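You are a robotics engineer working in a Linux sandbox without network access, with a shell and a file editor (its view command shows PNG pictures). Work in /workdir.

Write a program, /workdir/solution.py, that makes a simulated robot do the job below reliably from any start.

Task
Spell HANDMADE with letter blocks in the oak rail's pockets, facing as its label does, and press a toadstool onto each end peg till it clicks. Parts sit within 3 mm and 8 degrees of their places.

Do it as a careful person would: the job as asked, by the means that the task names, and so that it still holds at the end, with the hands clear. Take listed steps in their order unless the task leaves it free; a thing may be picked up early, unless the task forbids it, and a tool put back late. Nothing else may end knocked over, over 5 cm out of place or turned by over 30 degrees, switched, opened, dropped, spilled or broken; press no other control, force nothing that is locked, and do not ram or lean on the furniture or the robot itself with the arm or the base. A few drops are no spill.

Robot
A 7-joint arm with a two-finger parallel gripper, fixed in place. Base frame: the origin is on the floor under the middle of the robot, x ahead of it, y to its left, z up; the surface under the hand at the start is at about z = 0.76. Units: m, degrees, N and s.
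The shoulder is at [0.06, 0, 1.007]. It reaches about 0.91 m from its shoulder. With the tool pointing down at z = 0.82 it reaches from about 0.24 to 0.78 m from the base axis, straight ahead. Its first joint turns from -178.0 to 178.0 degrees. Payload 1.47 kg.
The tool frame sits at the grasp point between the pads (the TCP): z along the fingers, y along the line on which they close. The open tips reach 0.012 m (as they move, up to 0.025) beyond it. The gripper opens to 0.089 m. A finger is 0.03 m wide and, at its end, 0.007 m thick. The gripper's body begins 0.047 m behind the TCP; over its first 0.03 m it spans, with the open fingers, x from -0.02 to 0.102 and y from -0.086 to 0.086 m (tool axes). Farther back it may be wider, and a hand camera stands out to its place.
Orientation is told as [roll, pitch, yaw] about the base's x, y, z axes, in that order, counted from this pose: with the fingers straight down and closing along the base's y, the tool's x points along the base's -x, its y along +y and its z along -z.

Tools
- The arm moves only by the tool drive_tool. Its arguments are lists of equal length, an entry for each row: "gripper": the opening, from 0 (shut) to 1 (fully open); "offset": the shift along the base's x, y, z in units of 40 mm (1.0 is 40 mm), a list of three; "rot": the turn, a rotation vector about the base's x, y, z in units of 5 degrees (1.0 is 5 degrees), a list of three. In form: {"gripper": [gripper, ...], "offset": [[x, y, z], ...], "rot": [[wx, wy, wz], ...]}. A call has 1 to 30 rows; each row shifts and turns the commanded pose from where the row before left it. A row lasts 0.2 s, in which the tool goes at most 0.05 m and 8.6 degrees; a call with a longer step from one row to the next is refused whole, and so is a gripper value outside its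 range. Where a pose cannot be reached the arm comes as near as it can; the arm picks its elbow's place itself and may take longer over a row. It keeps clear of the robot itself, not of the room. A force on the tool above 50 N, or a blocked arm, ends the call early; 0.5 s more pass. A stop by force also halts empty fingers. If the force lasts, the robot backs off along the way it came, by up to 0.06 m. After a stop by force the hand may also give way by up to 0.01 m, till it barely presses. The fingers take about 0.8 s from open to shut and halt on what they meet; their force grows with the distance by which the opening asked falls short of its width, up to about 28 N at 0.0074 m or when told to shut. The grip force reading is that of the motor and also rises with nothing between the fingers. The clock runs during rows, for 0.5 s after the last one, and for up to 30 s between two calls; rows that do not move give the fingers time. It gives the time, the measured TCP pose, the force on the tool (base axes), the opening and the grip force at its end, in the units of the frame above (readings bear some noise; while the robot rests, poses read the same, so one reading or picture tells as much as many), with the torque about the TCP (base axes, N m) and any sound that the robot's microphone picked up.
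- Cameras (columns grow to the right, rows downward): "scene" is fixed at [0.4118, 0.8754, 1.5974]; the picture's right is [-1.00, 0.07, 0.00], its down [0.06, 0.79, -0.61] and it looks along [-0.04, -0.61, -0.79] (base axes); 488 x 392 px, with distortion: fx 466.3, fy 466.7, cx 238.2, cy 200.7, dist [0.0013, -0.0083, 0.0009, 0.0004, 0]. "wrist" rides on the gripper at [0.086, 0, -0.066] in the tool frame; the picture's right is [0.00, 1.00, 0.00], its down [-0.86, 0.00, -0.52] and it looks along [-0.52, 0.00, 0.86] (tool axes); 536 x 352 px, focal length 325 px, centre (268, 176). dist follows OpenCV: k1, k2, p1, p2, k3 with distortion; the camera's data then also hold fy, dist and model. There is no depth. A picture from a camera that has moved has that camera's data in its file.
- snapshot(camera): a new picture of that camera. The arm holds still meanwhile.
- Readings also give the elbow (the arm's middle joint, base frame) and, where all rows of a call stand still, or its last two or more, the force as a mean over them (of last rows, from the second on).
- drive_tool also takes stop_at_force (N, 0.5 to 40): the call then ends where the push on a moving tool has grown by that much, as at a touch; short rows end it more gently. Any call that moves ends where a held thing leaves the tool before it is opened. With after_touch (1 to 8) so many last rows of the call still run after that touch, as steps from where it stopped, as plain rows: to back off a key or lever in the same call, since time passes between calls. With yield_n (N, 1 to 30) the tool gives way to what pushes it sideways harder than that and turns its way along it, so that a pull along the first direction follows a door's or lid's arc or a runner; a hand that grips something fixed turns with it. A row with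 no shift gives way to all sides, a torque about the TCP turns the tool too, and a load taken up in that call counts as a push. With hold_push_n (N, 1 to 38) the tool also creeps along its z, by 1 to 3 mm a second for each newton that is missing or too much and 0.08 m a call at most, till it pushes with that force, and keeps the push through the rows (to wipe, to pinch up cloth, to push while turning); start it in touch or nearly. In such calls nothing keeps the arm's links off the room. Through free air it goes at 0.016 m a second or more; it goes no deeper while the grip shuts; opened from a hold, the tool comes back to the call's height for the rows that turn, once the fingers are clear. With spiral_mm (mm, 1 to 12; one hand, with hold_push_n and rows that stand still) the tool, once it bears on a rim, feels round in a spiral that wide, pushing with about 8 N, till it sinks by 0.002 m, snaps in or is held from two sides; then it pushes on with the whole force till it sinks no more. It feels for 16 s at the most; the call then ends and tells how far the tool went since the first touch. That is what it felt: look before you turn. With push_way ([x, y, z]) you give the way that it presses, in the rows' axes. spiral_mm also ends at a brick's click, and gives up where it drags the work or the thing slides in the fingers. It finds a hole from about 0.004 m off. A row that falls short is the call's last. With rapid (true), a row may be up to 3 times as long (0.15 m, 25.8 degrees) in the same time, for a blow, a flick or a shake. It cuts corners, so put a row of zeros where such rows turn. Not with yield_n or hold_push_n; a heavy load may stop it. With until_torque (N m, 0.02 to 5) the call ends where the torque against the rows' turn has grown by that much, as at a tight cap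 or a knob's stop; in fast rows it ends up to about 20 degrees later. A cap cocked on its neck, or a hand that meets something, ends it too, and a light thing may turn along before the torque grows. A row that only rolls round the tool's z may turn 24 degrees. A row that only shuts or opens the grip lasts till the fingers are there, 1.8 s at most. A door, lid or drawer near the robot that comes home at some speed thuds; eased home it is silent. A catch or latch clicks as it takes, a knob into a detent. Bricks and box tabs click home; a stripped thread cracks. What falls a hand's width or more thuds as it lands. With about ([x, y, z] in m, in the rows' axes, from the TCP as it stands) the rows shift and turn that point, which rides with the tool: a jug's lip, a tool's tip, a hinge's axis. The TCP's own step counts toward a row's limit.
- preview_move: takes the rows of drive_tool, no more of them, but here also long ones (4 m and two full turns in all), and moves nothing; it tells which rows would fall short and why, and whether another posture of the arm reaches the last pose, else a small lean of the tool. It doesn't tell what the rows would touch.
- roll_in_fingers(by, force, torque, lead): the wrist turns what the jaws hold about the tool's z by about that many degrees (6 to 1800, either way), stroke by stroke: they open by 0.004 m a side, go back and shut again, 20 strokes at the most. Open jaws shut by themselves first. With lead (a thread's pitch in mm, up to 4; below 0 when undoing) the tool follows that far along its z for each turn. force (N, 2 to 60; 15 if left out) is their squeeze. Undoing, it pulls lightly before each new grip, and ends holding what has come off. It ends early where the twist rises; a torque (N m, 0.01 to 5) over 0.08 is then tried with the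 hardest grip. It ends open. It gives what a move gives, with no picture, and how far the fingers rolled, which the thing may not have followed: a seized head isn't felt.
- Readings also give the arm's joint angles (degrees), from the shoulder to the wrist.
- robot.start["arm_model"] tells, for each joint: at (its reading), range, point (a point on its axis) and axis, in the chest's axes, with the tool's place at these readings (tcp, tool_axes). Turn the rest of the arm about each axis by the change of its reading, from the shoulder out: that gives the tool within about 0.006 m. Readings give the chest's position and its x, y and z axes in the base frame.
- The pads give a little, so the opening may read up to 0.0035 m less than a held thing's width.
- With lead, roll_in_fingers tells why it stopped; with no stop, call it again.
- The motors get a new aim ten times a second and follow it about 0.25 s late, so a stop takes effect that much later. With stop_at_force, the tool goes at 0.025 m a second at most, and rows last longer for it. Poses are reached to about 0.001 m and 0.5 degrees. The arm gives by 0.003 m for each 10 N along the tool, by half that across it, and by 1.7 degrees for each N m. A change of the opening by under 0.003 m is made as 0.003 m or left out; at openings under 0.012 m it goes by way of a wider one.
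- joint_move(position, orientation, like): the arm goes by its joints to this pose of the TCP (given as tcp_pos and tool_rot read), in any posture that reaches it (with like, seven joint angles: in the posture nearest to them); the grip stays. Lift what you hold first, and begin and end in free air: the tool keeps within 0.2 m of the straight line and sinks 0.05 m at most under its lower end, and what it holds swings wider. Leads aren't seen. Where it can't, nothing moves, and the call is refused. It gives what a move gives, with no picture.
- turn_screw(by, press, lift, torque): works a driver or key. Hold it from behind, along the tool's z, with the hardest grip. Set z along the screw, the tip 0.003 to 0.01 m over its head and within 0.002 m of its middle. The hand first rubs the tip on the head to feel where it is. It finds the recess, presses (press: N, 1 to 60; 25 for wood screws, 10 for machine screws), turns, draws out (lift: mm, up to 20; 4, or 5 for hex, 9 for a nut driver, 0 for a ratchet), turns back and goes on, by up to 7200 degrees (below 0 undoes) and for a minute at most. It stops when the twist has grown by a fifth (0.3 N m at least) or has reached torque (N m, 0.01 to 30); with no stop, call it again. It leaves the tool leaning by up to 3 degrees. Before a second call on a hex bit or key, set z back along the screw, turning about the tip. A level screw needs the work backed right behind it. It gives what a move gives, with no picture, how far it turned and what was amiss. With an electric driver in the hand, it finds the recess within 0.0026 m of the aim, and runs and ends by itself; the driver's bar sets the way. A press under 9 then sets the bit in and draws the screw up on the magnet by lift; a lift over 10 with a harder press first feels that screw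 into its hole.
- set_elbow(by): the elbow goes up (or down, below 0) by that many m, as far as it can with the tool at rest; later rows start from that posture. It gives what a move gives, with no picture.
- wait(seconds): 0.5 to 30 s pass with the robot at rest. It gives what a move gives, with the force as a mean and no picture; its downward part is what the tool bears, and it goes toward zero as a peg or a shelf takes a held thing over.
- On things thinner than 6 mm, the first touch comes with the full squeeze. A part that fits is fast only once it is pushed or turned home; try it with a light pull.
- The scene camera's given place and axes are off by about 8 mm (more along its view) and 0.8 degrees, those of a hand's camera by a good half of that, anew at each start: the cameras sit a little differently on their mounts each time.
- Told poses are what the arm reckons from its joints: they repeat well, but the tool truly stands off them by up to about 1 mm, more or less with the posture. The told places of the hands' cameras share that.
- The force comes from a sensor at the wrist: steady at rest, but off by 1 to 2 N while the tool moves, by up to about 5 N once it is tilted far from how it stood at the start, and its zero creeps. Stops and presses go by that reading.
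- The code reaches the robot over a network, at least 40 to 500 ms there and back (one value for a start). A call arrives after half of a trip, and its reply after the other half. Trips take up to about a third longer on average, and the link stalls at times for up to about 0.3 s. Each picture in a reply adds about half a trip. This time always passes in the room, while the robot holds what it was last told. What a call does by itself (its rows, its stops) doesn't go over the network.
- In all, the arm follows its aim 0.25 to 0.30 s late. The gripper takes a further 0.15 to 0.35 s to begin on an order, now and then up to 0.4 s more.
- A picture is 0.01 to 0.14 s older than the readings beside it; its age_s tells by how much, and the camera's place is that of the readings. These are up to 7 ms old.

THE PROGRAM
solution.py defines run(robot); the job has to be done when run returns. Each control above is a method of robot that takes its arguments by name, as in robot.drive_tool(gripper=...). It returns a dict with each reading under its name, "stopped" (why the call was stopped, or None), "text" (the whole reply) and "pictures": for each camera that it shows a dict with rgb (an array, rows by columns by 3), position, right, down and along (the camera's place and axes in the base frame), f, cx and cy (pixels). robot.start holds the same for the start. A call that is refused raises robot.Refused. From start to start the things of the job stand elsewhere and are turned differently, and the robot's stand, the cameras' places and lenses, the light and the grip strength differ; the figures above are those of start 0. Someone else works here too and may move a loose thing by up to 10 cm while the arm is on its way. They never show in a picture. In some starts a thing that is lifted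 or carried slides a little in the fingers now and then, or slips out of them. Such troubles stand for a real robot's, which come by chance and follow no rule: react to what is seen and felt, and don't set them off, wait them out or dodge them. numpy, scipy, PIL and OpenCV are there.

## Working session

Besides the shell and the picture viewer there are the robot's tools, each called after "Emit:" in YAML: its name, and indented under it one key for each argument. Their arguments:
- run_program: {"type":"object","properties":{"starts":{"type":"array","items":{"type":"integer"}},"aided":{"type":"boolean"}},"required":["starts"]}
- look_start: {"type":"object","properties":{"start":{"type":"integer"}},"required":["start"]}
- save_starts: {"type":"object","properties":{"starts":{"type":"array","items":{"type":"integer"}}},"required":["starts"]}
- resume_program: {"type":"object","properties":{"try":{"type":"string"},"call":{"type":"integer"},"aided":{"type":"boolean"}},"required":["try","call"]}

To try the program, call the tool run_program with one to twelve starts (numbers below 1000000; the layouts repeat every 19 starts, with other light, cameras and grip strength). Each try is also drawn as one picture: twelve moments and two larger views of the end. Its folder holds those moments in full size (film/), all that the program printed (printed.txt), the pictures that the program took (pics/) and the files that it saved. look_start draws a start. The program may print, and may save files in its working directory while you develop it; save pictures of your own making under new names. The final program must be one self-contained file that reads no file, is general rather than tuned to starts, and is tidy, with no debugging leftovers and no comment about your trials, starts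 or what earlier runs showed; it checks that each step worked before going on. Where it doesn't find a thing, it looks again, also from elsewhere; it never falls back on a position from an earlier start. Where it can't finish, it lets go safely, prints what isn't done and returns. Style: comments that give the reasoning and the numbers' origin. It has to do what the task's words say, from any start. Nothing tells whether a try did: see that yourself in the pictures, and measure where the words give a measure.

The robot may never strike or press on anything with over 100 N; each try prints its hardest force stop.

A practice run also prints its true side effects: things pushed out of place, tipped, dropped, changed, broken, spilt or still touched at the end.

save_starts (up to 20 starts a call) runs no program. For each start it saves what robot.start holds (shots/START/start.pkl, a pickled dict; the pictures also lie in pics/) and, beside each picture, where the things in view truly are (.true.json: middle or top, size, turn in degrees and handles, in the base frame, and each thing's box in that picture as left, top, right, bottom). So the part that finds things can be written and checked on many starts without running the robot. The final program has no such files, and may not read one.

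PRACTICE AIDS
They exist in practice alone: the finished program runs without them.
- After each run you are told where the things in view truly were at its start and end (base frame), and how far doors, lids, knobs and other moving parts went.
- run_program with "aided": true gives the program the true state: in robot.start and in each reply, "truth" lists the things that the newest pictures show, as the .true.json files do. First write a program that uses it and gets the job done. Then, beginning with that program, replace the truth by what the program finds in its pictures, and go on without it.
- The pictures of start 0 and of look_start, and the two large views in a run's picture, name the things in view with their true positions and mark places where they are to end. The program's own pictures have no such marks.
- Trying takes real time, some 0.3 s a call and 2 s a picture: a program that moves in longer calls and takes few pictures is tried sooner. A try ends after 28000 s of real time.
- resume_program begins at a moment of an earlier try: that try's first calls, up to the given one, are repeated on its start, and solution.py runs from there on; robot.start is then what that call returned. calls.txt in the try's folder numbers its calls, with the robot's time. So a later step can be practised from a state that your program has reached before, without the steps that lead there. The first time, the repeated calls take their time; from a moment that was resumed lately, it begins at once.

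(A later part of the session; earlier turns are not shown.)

```bash
cd /workdir && awk '/^FILL 0/{p=1} p' runs/009_start1/log.txt | head -32 | cut -c1-200; echo; tail -32 runs/009_start1/log.txt | head -18 | cut -c1-200; echo ======; grep -E "PICK|held [A-Za-z]+ slid|SITS" runs/009_start0/log.txt | cut -c1-200; awk '/^FILL 8/{p=1} p' runs/009_start0/log.txt | grep -A16 PRESS_ON | cut -c1-220
```

```text
FILL 0 H cpu 8
    go t=42.1 n=19  tcp [624.6  87.2 885.6] F [-0.5, 0.2, -0.5] w 0.0888  
  PIC 13 wrist
    railfit [-2.   0.4  0.1][ 0.   0.  -0.1] share 0.94 n 105
 PICK H [370.   35.4 -15. ][ -0.    0.  -92.9] lean 0->0 w 0.022 0.038 goal [-154.    0.   13.][0. 0. 0.] 0 cpu 9
    go t=47.0 n=15  tcp [596.3 119.7 870. ] F [0.0, 0.0, -0.1] w 0.0376  
  PIC 14 wrist
    railfit [0. 0. 0.][ 0.  0. -0.] share 0.00 n 0
    go t=51.1 n=16 {'stop_at_force': 3.5} tcp [596.  119.7 804.8] F [0.0, 0.1, -0.2] w 0.0376  
    go t=52.3 n=1  tcp [596.1 119.7 805. ] F [0.1, 0.0, 0.4] w 0.0221  
  PIC 15 wrist
    held H slid [ 0.2  2.  -0.2] [ 0.4  0.1 -0.7] share 0.76 err [-0.7  0.8 -0.1] yaw -139/-140 tilt 0/0
    go t=54.6 n=8  tcp [596.3 120.2 909.1] F [-0.2, -0.4, -0.2] w 0.0221 held [368.4  35.8  89.3][  0.2  -0.3 -92.2] 
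 INSERT
    go t=59.6 n=22  tcp [206.7 476.6 909.8] F [-0.5, 0.2, -0.6] w 0.0221 held [-154.7   -3.5   90.2][ 9.3 -5.8  0.7] 
  PIC 16 wrist
    held H slid [-3.5 -1.8 -0.9] [-0.3 15.2  0.3] share 0.78 err [-1.9  2.2  0.7] yaw -49/-48 tilt 23/11
    railfit [ 0.1 -0.2 -0.3][0. 0. 0.] share 0.98 n 98
    go t=63.5 n=14 {'stop_at_force': 3.5} tcp [211.8 470.3 853.4] F [-1.1, -0.2, -0.9] w 0.0221 held [-155.2   -2.4   35.8][ 9.7 -6.   0.5] 
  PIC 17 wrist
    held H slid [0.4 0.  0.1] [-0.  -0.1  0. ] share 0.51 err [-1.9  1.3  1.2] yaw -47/-45 tilt 11/14
    railfit [ 0.1  0.1 -0.2][0.  0.  0.2] share 0.91 n 81
    go t=65.2 n=3  tcp [211.8 470.  849.8] F [-0.5, 0.2, -0.7] w 0.0221 held [-154.7   -2.3   32.2][ 9.3 -6.   0.3] 
    go t=67.4 n=10 {'stop_at_force': 3.5} tcp [210.4 469.4 843.5] F [-0.9, -0.5, -0.7] w 0.0221 held [-155.2   -3.7   25.9][ 9.3 -6.   0.3] stopped in row 8: the force on the tool changed by as much a
    go t=70.8 n=14  tcp [215.8 472.5 841.4] F [-0.5, 0.1, -0.7] w 0.0221 held [-155.7   -0.6   24.2][ 0.1 -0.   0.4] 
    go t=72.2 n=10 {'stop_at_force': 6} tcp [217.6 471.5 840.2] F [0.0, -0.3, -0.1] w 0.0221 held [-153.7    0.2   23. ][ 0.2 -0.  -0.2] stopped in row 5: the force on the tool changed by as much as w
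    go t=73.6 n=4  tcp [217.1 471.3 847.9] F [-0.5, 0.0, -0.9] w 0.0221 held [-151.3   -0.4   32.7][ 0.2 -0.  -0.2] 
    go t=75.0 n=4  tcp [210. 472. 852.] F [-0.7, -0.2, -0.9] w 0.0221 held [-155.1   -2.5   36.6][ 9.5 -5.9  0.5] 
  PIC 18 wrist
    held H slid [-9.   0.3 15.1] [-0.  27.7 -0. ] share 0.73 err [-6.8  9.5 -9.3] yaw -52/-45 tilt 35/13
    railfit [-0.  -0.1  0.1][ 0.  0. -0.] share 0.95 n 79
    go t=78.7 n=13  tcp [225.9 454.5 850.4] F [-1.9, -0.3, -1.8] w 0.0221 held [-154.7   -2.7   31.8][ 9.5 -6.2  0.3] 

    go t=512.7 n=8  tcp [ 64.7 679.5 987.7] F [-0.6, 0.4, -0.3] w 0.0888  
  PIC 114 wrist
PRINT H: none was found
FILL 1 A cpu 53
 PICK A [-291.6 -153.6  -15. ][  -0.    -0.  -129.5] lean 0->0 w 0.022 0.038 goal [-110.    0.   13.][0. 0. 0.] 1 cpu 53
    go t=515.5 n=8  tcp [  6.3 472.1 869.4] F [0.4, 0.0, 0.0] w 0.0376  
  PIC 115 wrist
    railfit [1.7 0.8 0.1][ 0.   0.  -0.1] share 1.00 n 4
    go t=519.5 n=15 {'stop_at_force': 3.5} tcp [  7.5 471.9 804. ] F [0.2, 0.5, 0.1] w 0.0376  
    go t=520.9 n=1  tcp [  7.5 471.8 804.2] F [0.2, 0.3, 0.5] w 0.0221  
  PIC 116 wrist
    held A slid [-0.2  1.   0.1] [-0.5 -0.2  0.1] share 0.94 err [-0.1  0.9 -0.4] yaw -177/-176 tilt 1/1
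    go t=523.4 n=9  tcp [  7.7 472.4 910.1] F [0.3, 0.4, -0.2] w 0.0221 held [-290.6 -151.4   90.9][  -0.     0.6 -129.9] 
 INSERT
    go t=530.1 n=30  tcp [249.3 447.8 910.4] F [0.5, 0.5, -0.4] w 0.0221 held [-109.     2.6   91.8][-9.2  5.9  0.2] 
  PIC 117 wrist
    held A slid [-2.2 -1.2  0.2] [ 0.1 -0.9 -0.3] share 0.93 err [-1.   1.2 -0.8] yaw -47/-47 tilt 11/11
    railfit [0.6 0.  0.3][ 0.   0.  -0.1] share 0.89 n 109
======
 PICK H [165.1  97.9 -14.9][ 0.   0.  24.6] lean 15->15 w 0.022 0.038 goal [-154.    0.   13.][0. 0. 0.] 0 cpu 8
    held H slid [ 0.1 -0.  -0.2] [-0.4 -0.2  0. ] share 0.81 err [-1.7 -0.5  0.3] yaw -21/-21 tilt 0/0
    held H slid [1.1 0.2 2. ] [-0.1  0.4 -0.5] share 0.81 err [-0.9 -1.2  0.9] yaw -46/-47 tilt 11/11
    held H slid [-3.7 -0.3  2.1] [-0.   2.   0.1] share 0.88 err [-1.9  1.9 -1.4] yaw -47/-47 tilt 11/12
   SITS True H [ 1.5 -1.  -0. ] [-152.5   -1.    13. ][ 0.  -0.   0.1] err [-0.3 -0.5 -0.1] yaw -46/-46 tilt 0/0
 PICK A [-254.5 -168.4  -15.1][ -0.   0. -39.] lean 0->0 w 0.022 0.038 goal [-110.    0.   13.][0. 0. 0.] 1 cpu 9
    held A slid [-1.   1.4 -0.2] [ 0.2  0.6 -0.3] share 0.89 err [-0.9  0.3  0. ] yaw -85/-85 tilt 1/1
    held A slid [-0.6  0.2 -0.1] [ 0.3 -1.4  0. ] share 0.80 err [-1.4  0.1  0.5] yaw -46/-47 tilt 11/11
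    held A slid [-0.3 -0.7 -0.1] [-0. -0.  0.] share 0.71 err [-1.4  0.1 -0.1] yaw -46/-47 tilt 11/12
   SITS True A [ 0.6 -0.8  0.1] [-109.4   -0.8   13.1][-0.   0.  -0.6] err [-1.2 -0.3  0.2] yaw -47/-47 tilt 0/0
 PICK N [-89.5 -90.  -15.3][ -0.1   0.  133.6] lean 0->0 w 0.022 0.038 goal [-66.   0.  13.][0. 0. 0.] 2 cpu 10
    held N slid [-0.2 -0.9 -0.3] [-0.2 -0.4 -0.1] share 0.77 err [-1.6 -0.9 -0. ] yaw 87/87 tilt 0/0
    held N slid [ 0.4  2.2 -0.6] [ 0.1 -0.6  0. ] share 0.96 err [-0.9 -0.1  0.4] yaw -46/-46 tilt 11/11
    held N slid [ 0.6 -0.2  0.4] [ 0.  -0.1  0.4] share 0.98 err [-0.9 -0.3  1.1] yaw -47/-46 tilt 11/11
   SITS True N [0.6 0.4 0. ] [-65.4   0.4  13. ][-0.   0.   0.1] err [-1.  -0.9  0.6] yaw -46/-46 tilt 0/0
 PICK D [   7.5 -124.   -15.7][  -0.     0.  -101.5] lean 0->0 w 0.022 0.038 goal [-22.   0.  13.][0. 0. 0.] 3 cpu 11
    held D slid [-0.9 -0.3 -0.1] [ 0.1  0.3 -0.1] share 0.93 err [-2.  -0.7  0.2] yaw -147/-147 tilt 0/0
    held D slid [ 3.1 -0.9 -1.1] [ 0.4 -1.4 -0.4] share 0.88 err [-1.6 -0.7  0.6] yaw -46/-47 tilt 10/11
    held D slid [-0.7  0.1  0. ] [ 0.  -0.1  0. ] share 0.58 err [-1.1 -0.8  0.3] yaw -46/-47 tilt 11/12
   SITS True D [0.6 0.2 0. ] [-21.4   0.2  13. ][ 0.  -0.  -0.3] err [-0.6 -0.9 -0. ] yaw -47/-47 tilt 0/0
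 PICK M [-171.5 -109.2  -14.9][-0.   0.  93.4] lean 0->0 w 0.022 0.038 goal [22.  0. 13.][0. 0. 0.] 4 cpu 12
    held M slid [-0.7 -0.9 -0.2] [ 0.  -0.2  0.1] share 0.76 err [-2.1 -0.8  0.1] yaw 47/47 tilt 0/0
    held M slid [1.8 1.8 7.4] [ 0.5  2.4 -0.4] share 0.95 err [-1.1 -1.1  0.7] yaw -46/-47 tilt 11/11
    held M slid [-0.6 -0.2  0.1] [ 0. -0. -0.] share 0.94 err [-0.5 -0.2  0.5] yaw -47/-47 tilt 11/11
   SITS True M [ 0.7 -0.8  0. ] [22.7 -0.8 13. ][-0.   0.  -0.9] err [-1.3  0.   0.2] yaw -47/-47 tilt 0/0
 PICK A [233.1 -94.9 -15.3][-0. -0. 37.] lean 0->0 w 0.022 0.038 goal [66.  0. 13.][0. 0. 0.] 5 cpu 14
    held A slid [-0.3  0.6 -0.2] [-0.2  0.5 -0.1] share 0.91 err [-1.5  0.4  0.1] yaw -9/-9 tilt 1/0
    held A slid [1.2 1.2 5.9] [-0.5 -0.7 -0.5] share 0.92 err [-1.5 -0.7  0.1] yaw -45/-46 tilt 10/11
    held A slid [-0.2 -0.4 -0.1] [-0.1  0.   0. ] share 0.85 err [-1.3  0.1 -0.2] yaw -46/-47 tilt 11/12
   SITS True A [-0.  -0.3  0. ] [66.  -0.3 13. ][-0.   0.  -0.8] err [-1.3 -0.6  0.7] yaw -47/-47 tilt 0/0
 PICK D [175.8 -71.5 -15.8][-0.  -0.  58.8] lean 0->0 w 0.022 0.038 goal [110.   0.  13.][0. 0. 0.] 6 cpu 15
    held D slid [-0.4 -0.7  0.1] [-0.3  0.5  0.2] share 0.79 err [-1.9  0.1 -0. ] yaw 11/11 tilt 1/0
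    held D slid [-0.   1.2  0.3] [-0.   1.3  0.1] share 0.99 err [-2.   0.8 -0.5] yaw -47/-47 tilt 12/11
    held D slid [ 0.1 -0.6 -0. ] [ 0.  -0.1 -0. ] share 0.80 err [-1.6  1.5 -1.2] yaw -46/-46 tilt 11/10
   SITS True D [ 0.1 -1.6  0.2] [110.1  -1.6  13.2][-0.   0.  -0.6] err [-0.8 -0.2 -0.3] yaw -47/-47 tilt 0/0
 PICK E [ 77.7  90.7 -14.9][-0.   0.  53.8] lean 5->5 w 0.022 0.038 goal [154.   0.  13.][0. 0. 0.] 7 cpu 16
    held E slid [-0.4 -0.2 -0.2] [ 0.1  0.1 -0.1] share 0.68 err [-2.3 -0.  -0. ] yaw 8/8 tilt 0/0
    held E slid [ 1.3  1.4 -0.6] [ 0.  -0.7  0. ] share 0.98 err [-1.9 -0.3  0.4] yaw -46/-46 tilt 11/11
    held E slid [-0.2 -0.3 -0. ] [ 0.  0. -0.] share 0.99 err [-1.   0.2  0.1] yaw -47/-47 tilt 11/11
   SITS True E [ 1.6 -0.6  0.1] [155.6  -0.6  13.1][-0.  0. -0.] err [-0.9 -0.6 -0.2] yaw -47/-46 tilt 0/0
 PICK toadstool [-387.5  -48.   -16.3][-0.  -0.  46.8] lean 0->0 w 0.038 0.054 goal [-203.     0.    23.5][  0.   0. -40.] 8 cpu 17
    held toadstool slid [-0.3  0.3 -0.1] [ 0.2 -0.1 -0. ] share 0.84 err [-0.4  0.5 -0.5] yaw -0/-47 tilt 0/0
    held toadstool slid [ 0.1 -1.8 -0.5] [-0.1  0.4  0.1] share 0.81 err [-1.  -0.7  0.8] yaw -87/-133 tilt 0/0
    held toadstool slid [ 0.2 -0.1 -0. ] [ 0. -0.  0.] share 0.77 err [-1.4 -1.2  0.3] yaw -87/-133 tilt 0/0
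   SITS True toadstool [2.3 1.2 0.2] [-200.7    1.2   23.7][ -0.    0.  -41.8] err [-0.2 -1.3 -1.6] yaw -88/-133 tilt 0/0
 PICK toadstool [328.7  -9.1 -16.3][ 0.  -0.  50.8] lean 5->5 w 0.038 0.054 goal [203.   -0.   23.5][  0.   0. 160.] 9 cpu 18
    held toadstool slid [-0.9  0.7 -0.2] [ 0.1  0.1 -0.1] share 0.85 err [ 0.   0.3 -0.3] yaw 7/44 tilt 0/0
    held toadstool slid [-1.1  0.1 -0.2] [ 0.2  0.5 -0.2] share 0.80 err [-1.2 -0.4  0.6] yaw 114/151 tilt 0/0
    held toadstool slid [-0.4  0.2 -0. ] [-0. -0.  0.] share 0.75 err [-2.1  0.1  0.7] yaw 114/151 tilt 0/1
   SITS True toadstool [-0.9 -0.1  0.2] [202.1  -0.1  23.7][ -0.   -0.  160.5] err [-2.6  1.  -1.6] yaw 114/151 tilt 0/0
 PRESS_ON
    go t=313.9 n=12  tcp [408.3 513.  909.4] F [0.2, 0.1, 0.1] w 0.0372 held [-203.2   -0.1   97.6][ -0.1  -0.1 -40.1] 
  PIC 55 wrist
    held toadstool slid [ 0.1 -1.8 -0.5] [-0.1  0.4  0.1] share 0.81 err [-1.  -0.7  0.8] yaw -87/-133 tilt 0/0
    railfit [ 1.4 -0.3  0.1][ 0.   0.  -0.3] share 0.87 n 55
    go t=317.8 n=14 {'stop_at_force': 3.5} tcp [410.  514.4 851.9] F [0.2, -0.1, 0.0] w 0.0372 held [-202.8    0.4   40.6][  0.2   0.1 -40.1] 
  PIC 56 wrist
    held toadstool slid [ 0.2 -0.1 -0. ] [ 0. -0.  0.] share 0.77 err [-1.4 -1.2  0.3] yaw -87/-133 tilt 0/0
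    railfit [ 1.4 -0.8  0.3][ 0.   0.  -0.4] share 1.00 n 25
    go t=319.4 n=3  tcp [409.9 514.5 848.8] F [0.4, 0.0, 0.1] w 0.0372 held [-203.1    0.3   37.5][  0.2   0.  -40.1] 
    go t=322.4 n=12 {'stop_at_force': 5} tcp [410.2 514.4 837.1] F [0.3, -0.3, 1.0] w 0.0372 held [-202.8    0.5   25.8][  0.2   0.  -40.1] stopped in row 12: the force on the tool changed by as much as was ask
    go t=325.7 n=13 {'stop_at_force': 24} tcp [411.  514.2 836.4] F [-4.2, -7.2, 15.3] w 0.0372 held [-202.2    0.9   25.1][  0.2   0.2 -40.2] 
 RELEASE
    go t=327.8 n=1  tcp [411.  514.  836.8] F [0.3, -0.1, 0.3] w 0.0495  
    go t=329.6 n=6  tcp [409.4 514.3 891.5] F [0.2, -0.2, 0.0] w 0.0495  
  PIC 57 wrist
    railfit [1.2 0.5 0.4][ 0.   0.  -0.2] share 0.62 n 195
--
 PRESS_ON
    go t=351.8 n=16  tcp [688.2 217.5 910.8] F [0.3, 0.0, -0.3] w 0.0372 held [203.   -0.5  98.6][  0.3  -0.  160. ] 
  PIC 60 wrist
    held toadstool slid [-1.1  0.1 -0.2] [ 0.2  0.5 -0.2] share 0.80 err [-1.2 -0.4  0.6] yaw 114/151 tilt 0/0
    railfit [ 0.4  0.5 -0.3][ 0.   0.  -0.2] share 0.97 n 78
    go t=355.8 n=14 {'stop_at_force': 3.5} tcp [689.8 217.9 852.8] F [0.0, -0.1, -0.1] w 0.0372 held [202.7   0.6  40.9][  0.3   0.1 160.1] 
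  PIC 61 wrist
    held toadstool slid [-0.4  0.2 -0. ] [-0. -0.  0.] share 0.75 err [-2.1  0.1  0.7] yaw 114/151 tilt 0/1
    railfit [ 0.6 -0.1  0.6][ 0.   0.  -0.1] share 1.00 n 27
    go t=357.4 n=3  tcp [689.8 216.7 848.9] F [0.2, -0.1, -0.2] w 0.0372 held [203.4  -0.5  37. ][ -0.8   0.  160.2] 
    go t=360.5 n=12 {'stop_at_force': 5} tcp [689.9 217.2 837.4] F [-0.2, 0.0, 0.7] w 0.0372 held [203.   -0.   25.6][  0.2   0.1 160.1] stopped in row 12: the force on the tool changed by as much as was ask
    go t=363.8 n=13 {'stop_at_force': 24} tcp [690.1 217.1 836.9] F [-7.9, -2.3, 16.1] w 0.0372 held [203.2   0.1  25.1][  0.2  -0.2 160.2] 
 RELEASE
    go t=365.8 n=1  tcp [690.1 217.1 837.3] F [0.0, 0.0, 0.1] w 0.0495  
    go t=367.7 n=6  tcp [696.1 213.  891.2] F [0.2, 0.0, 0.0] w 0.0495  
  PIC 62 wrist
    railfit [0.6 0.4 0.2][ 0.   0.  -0.2] share 0.75 n 228
```

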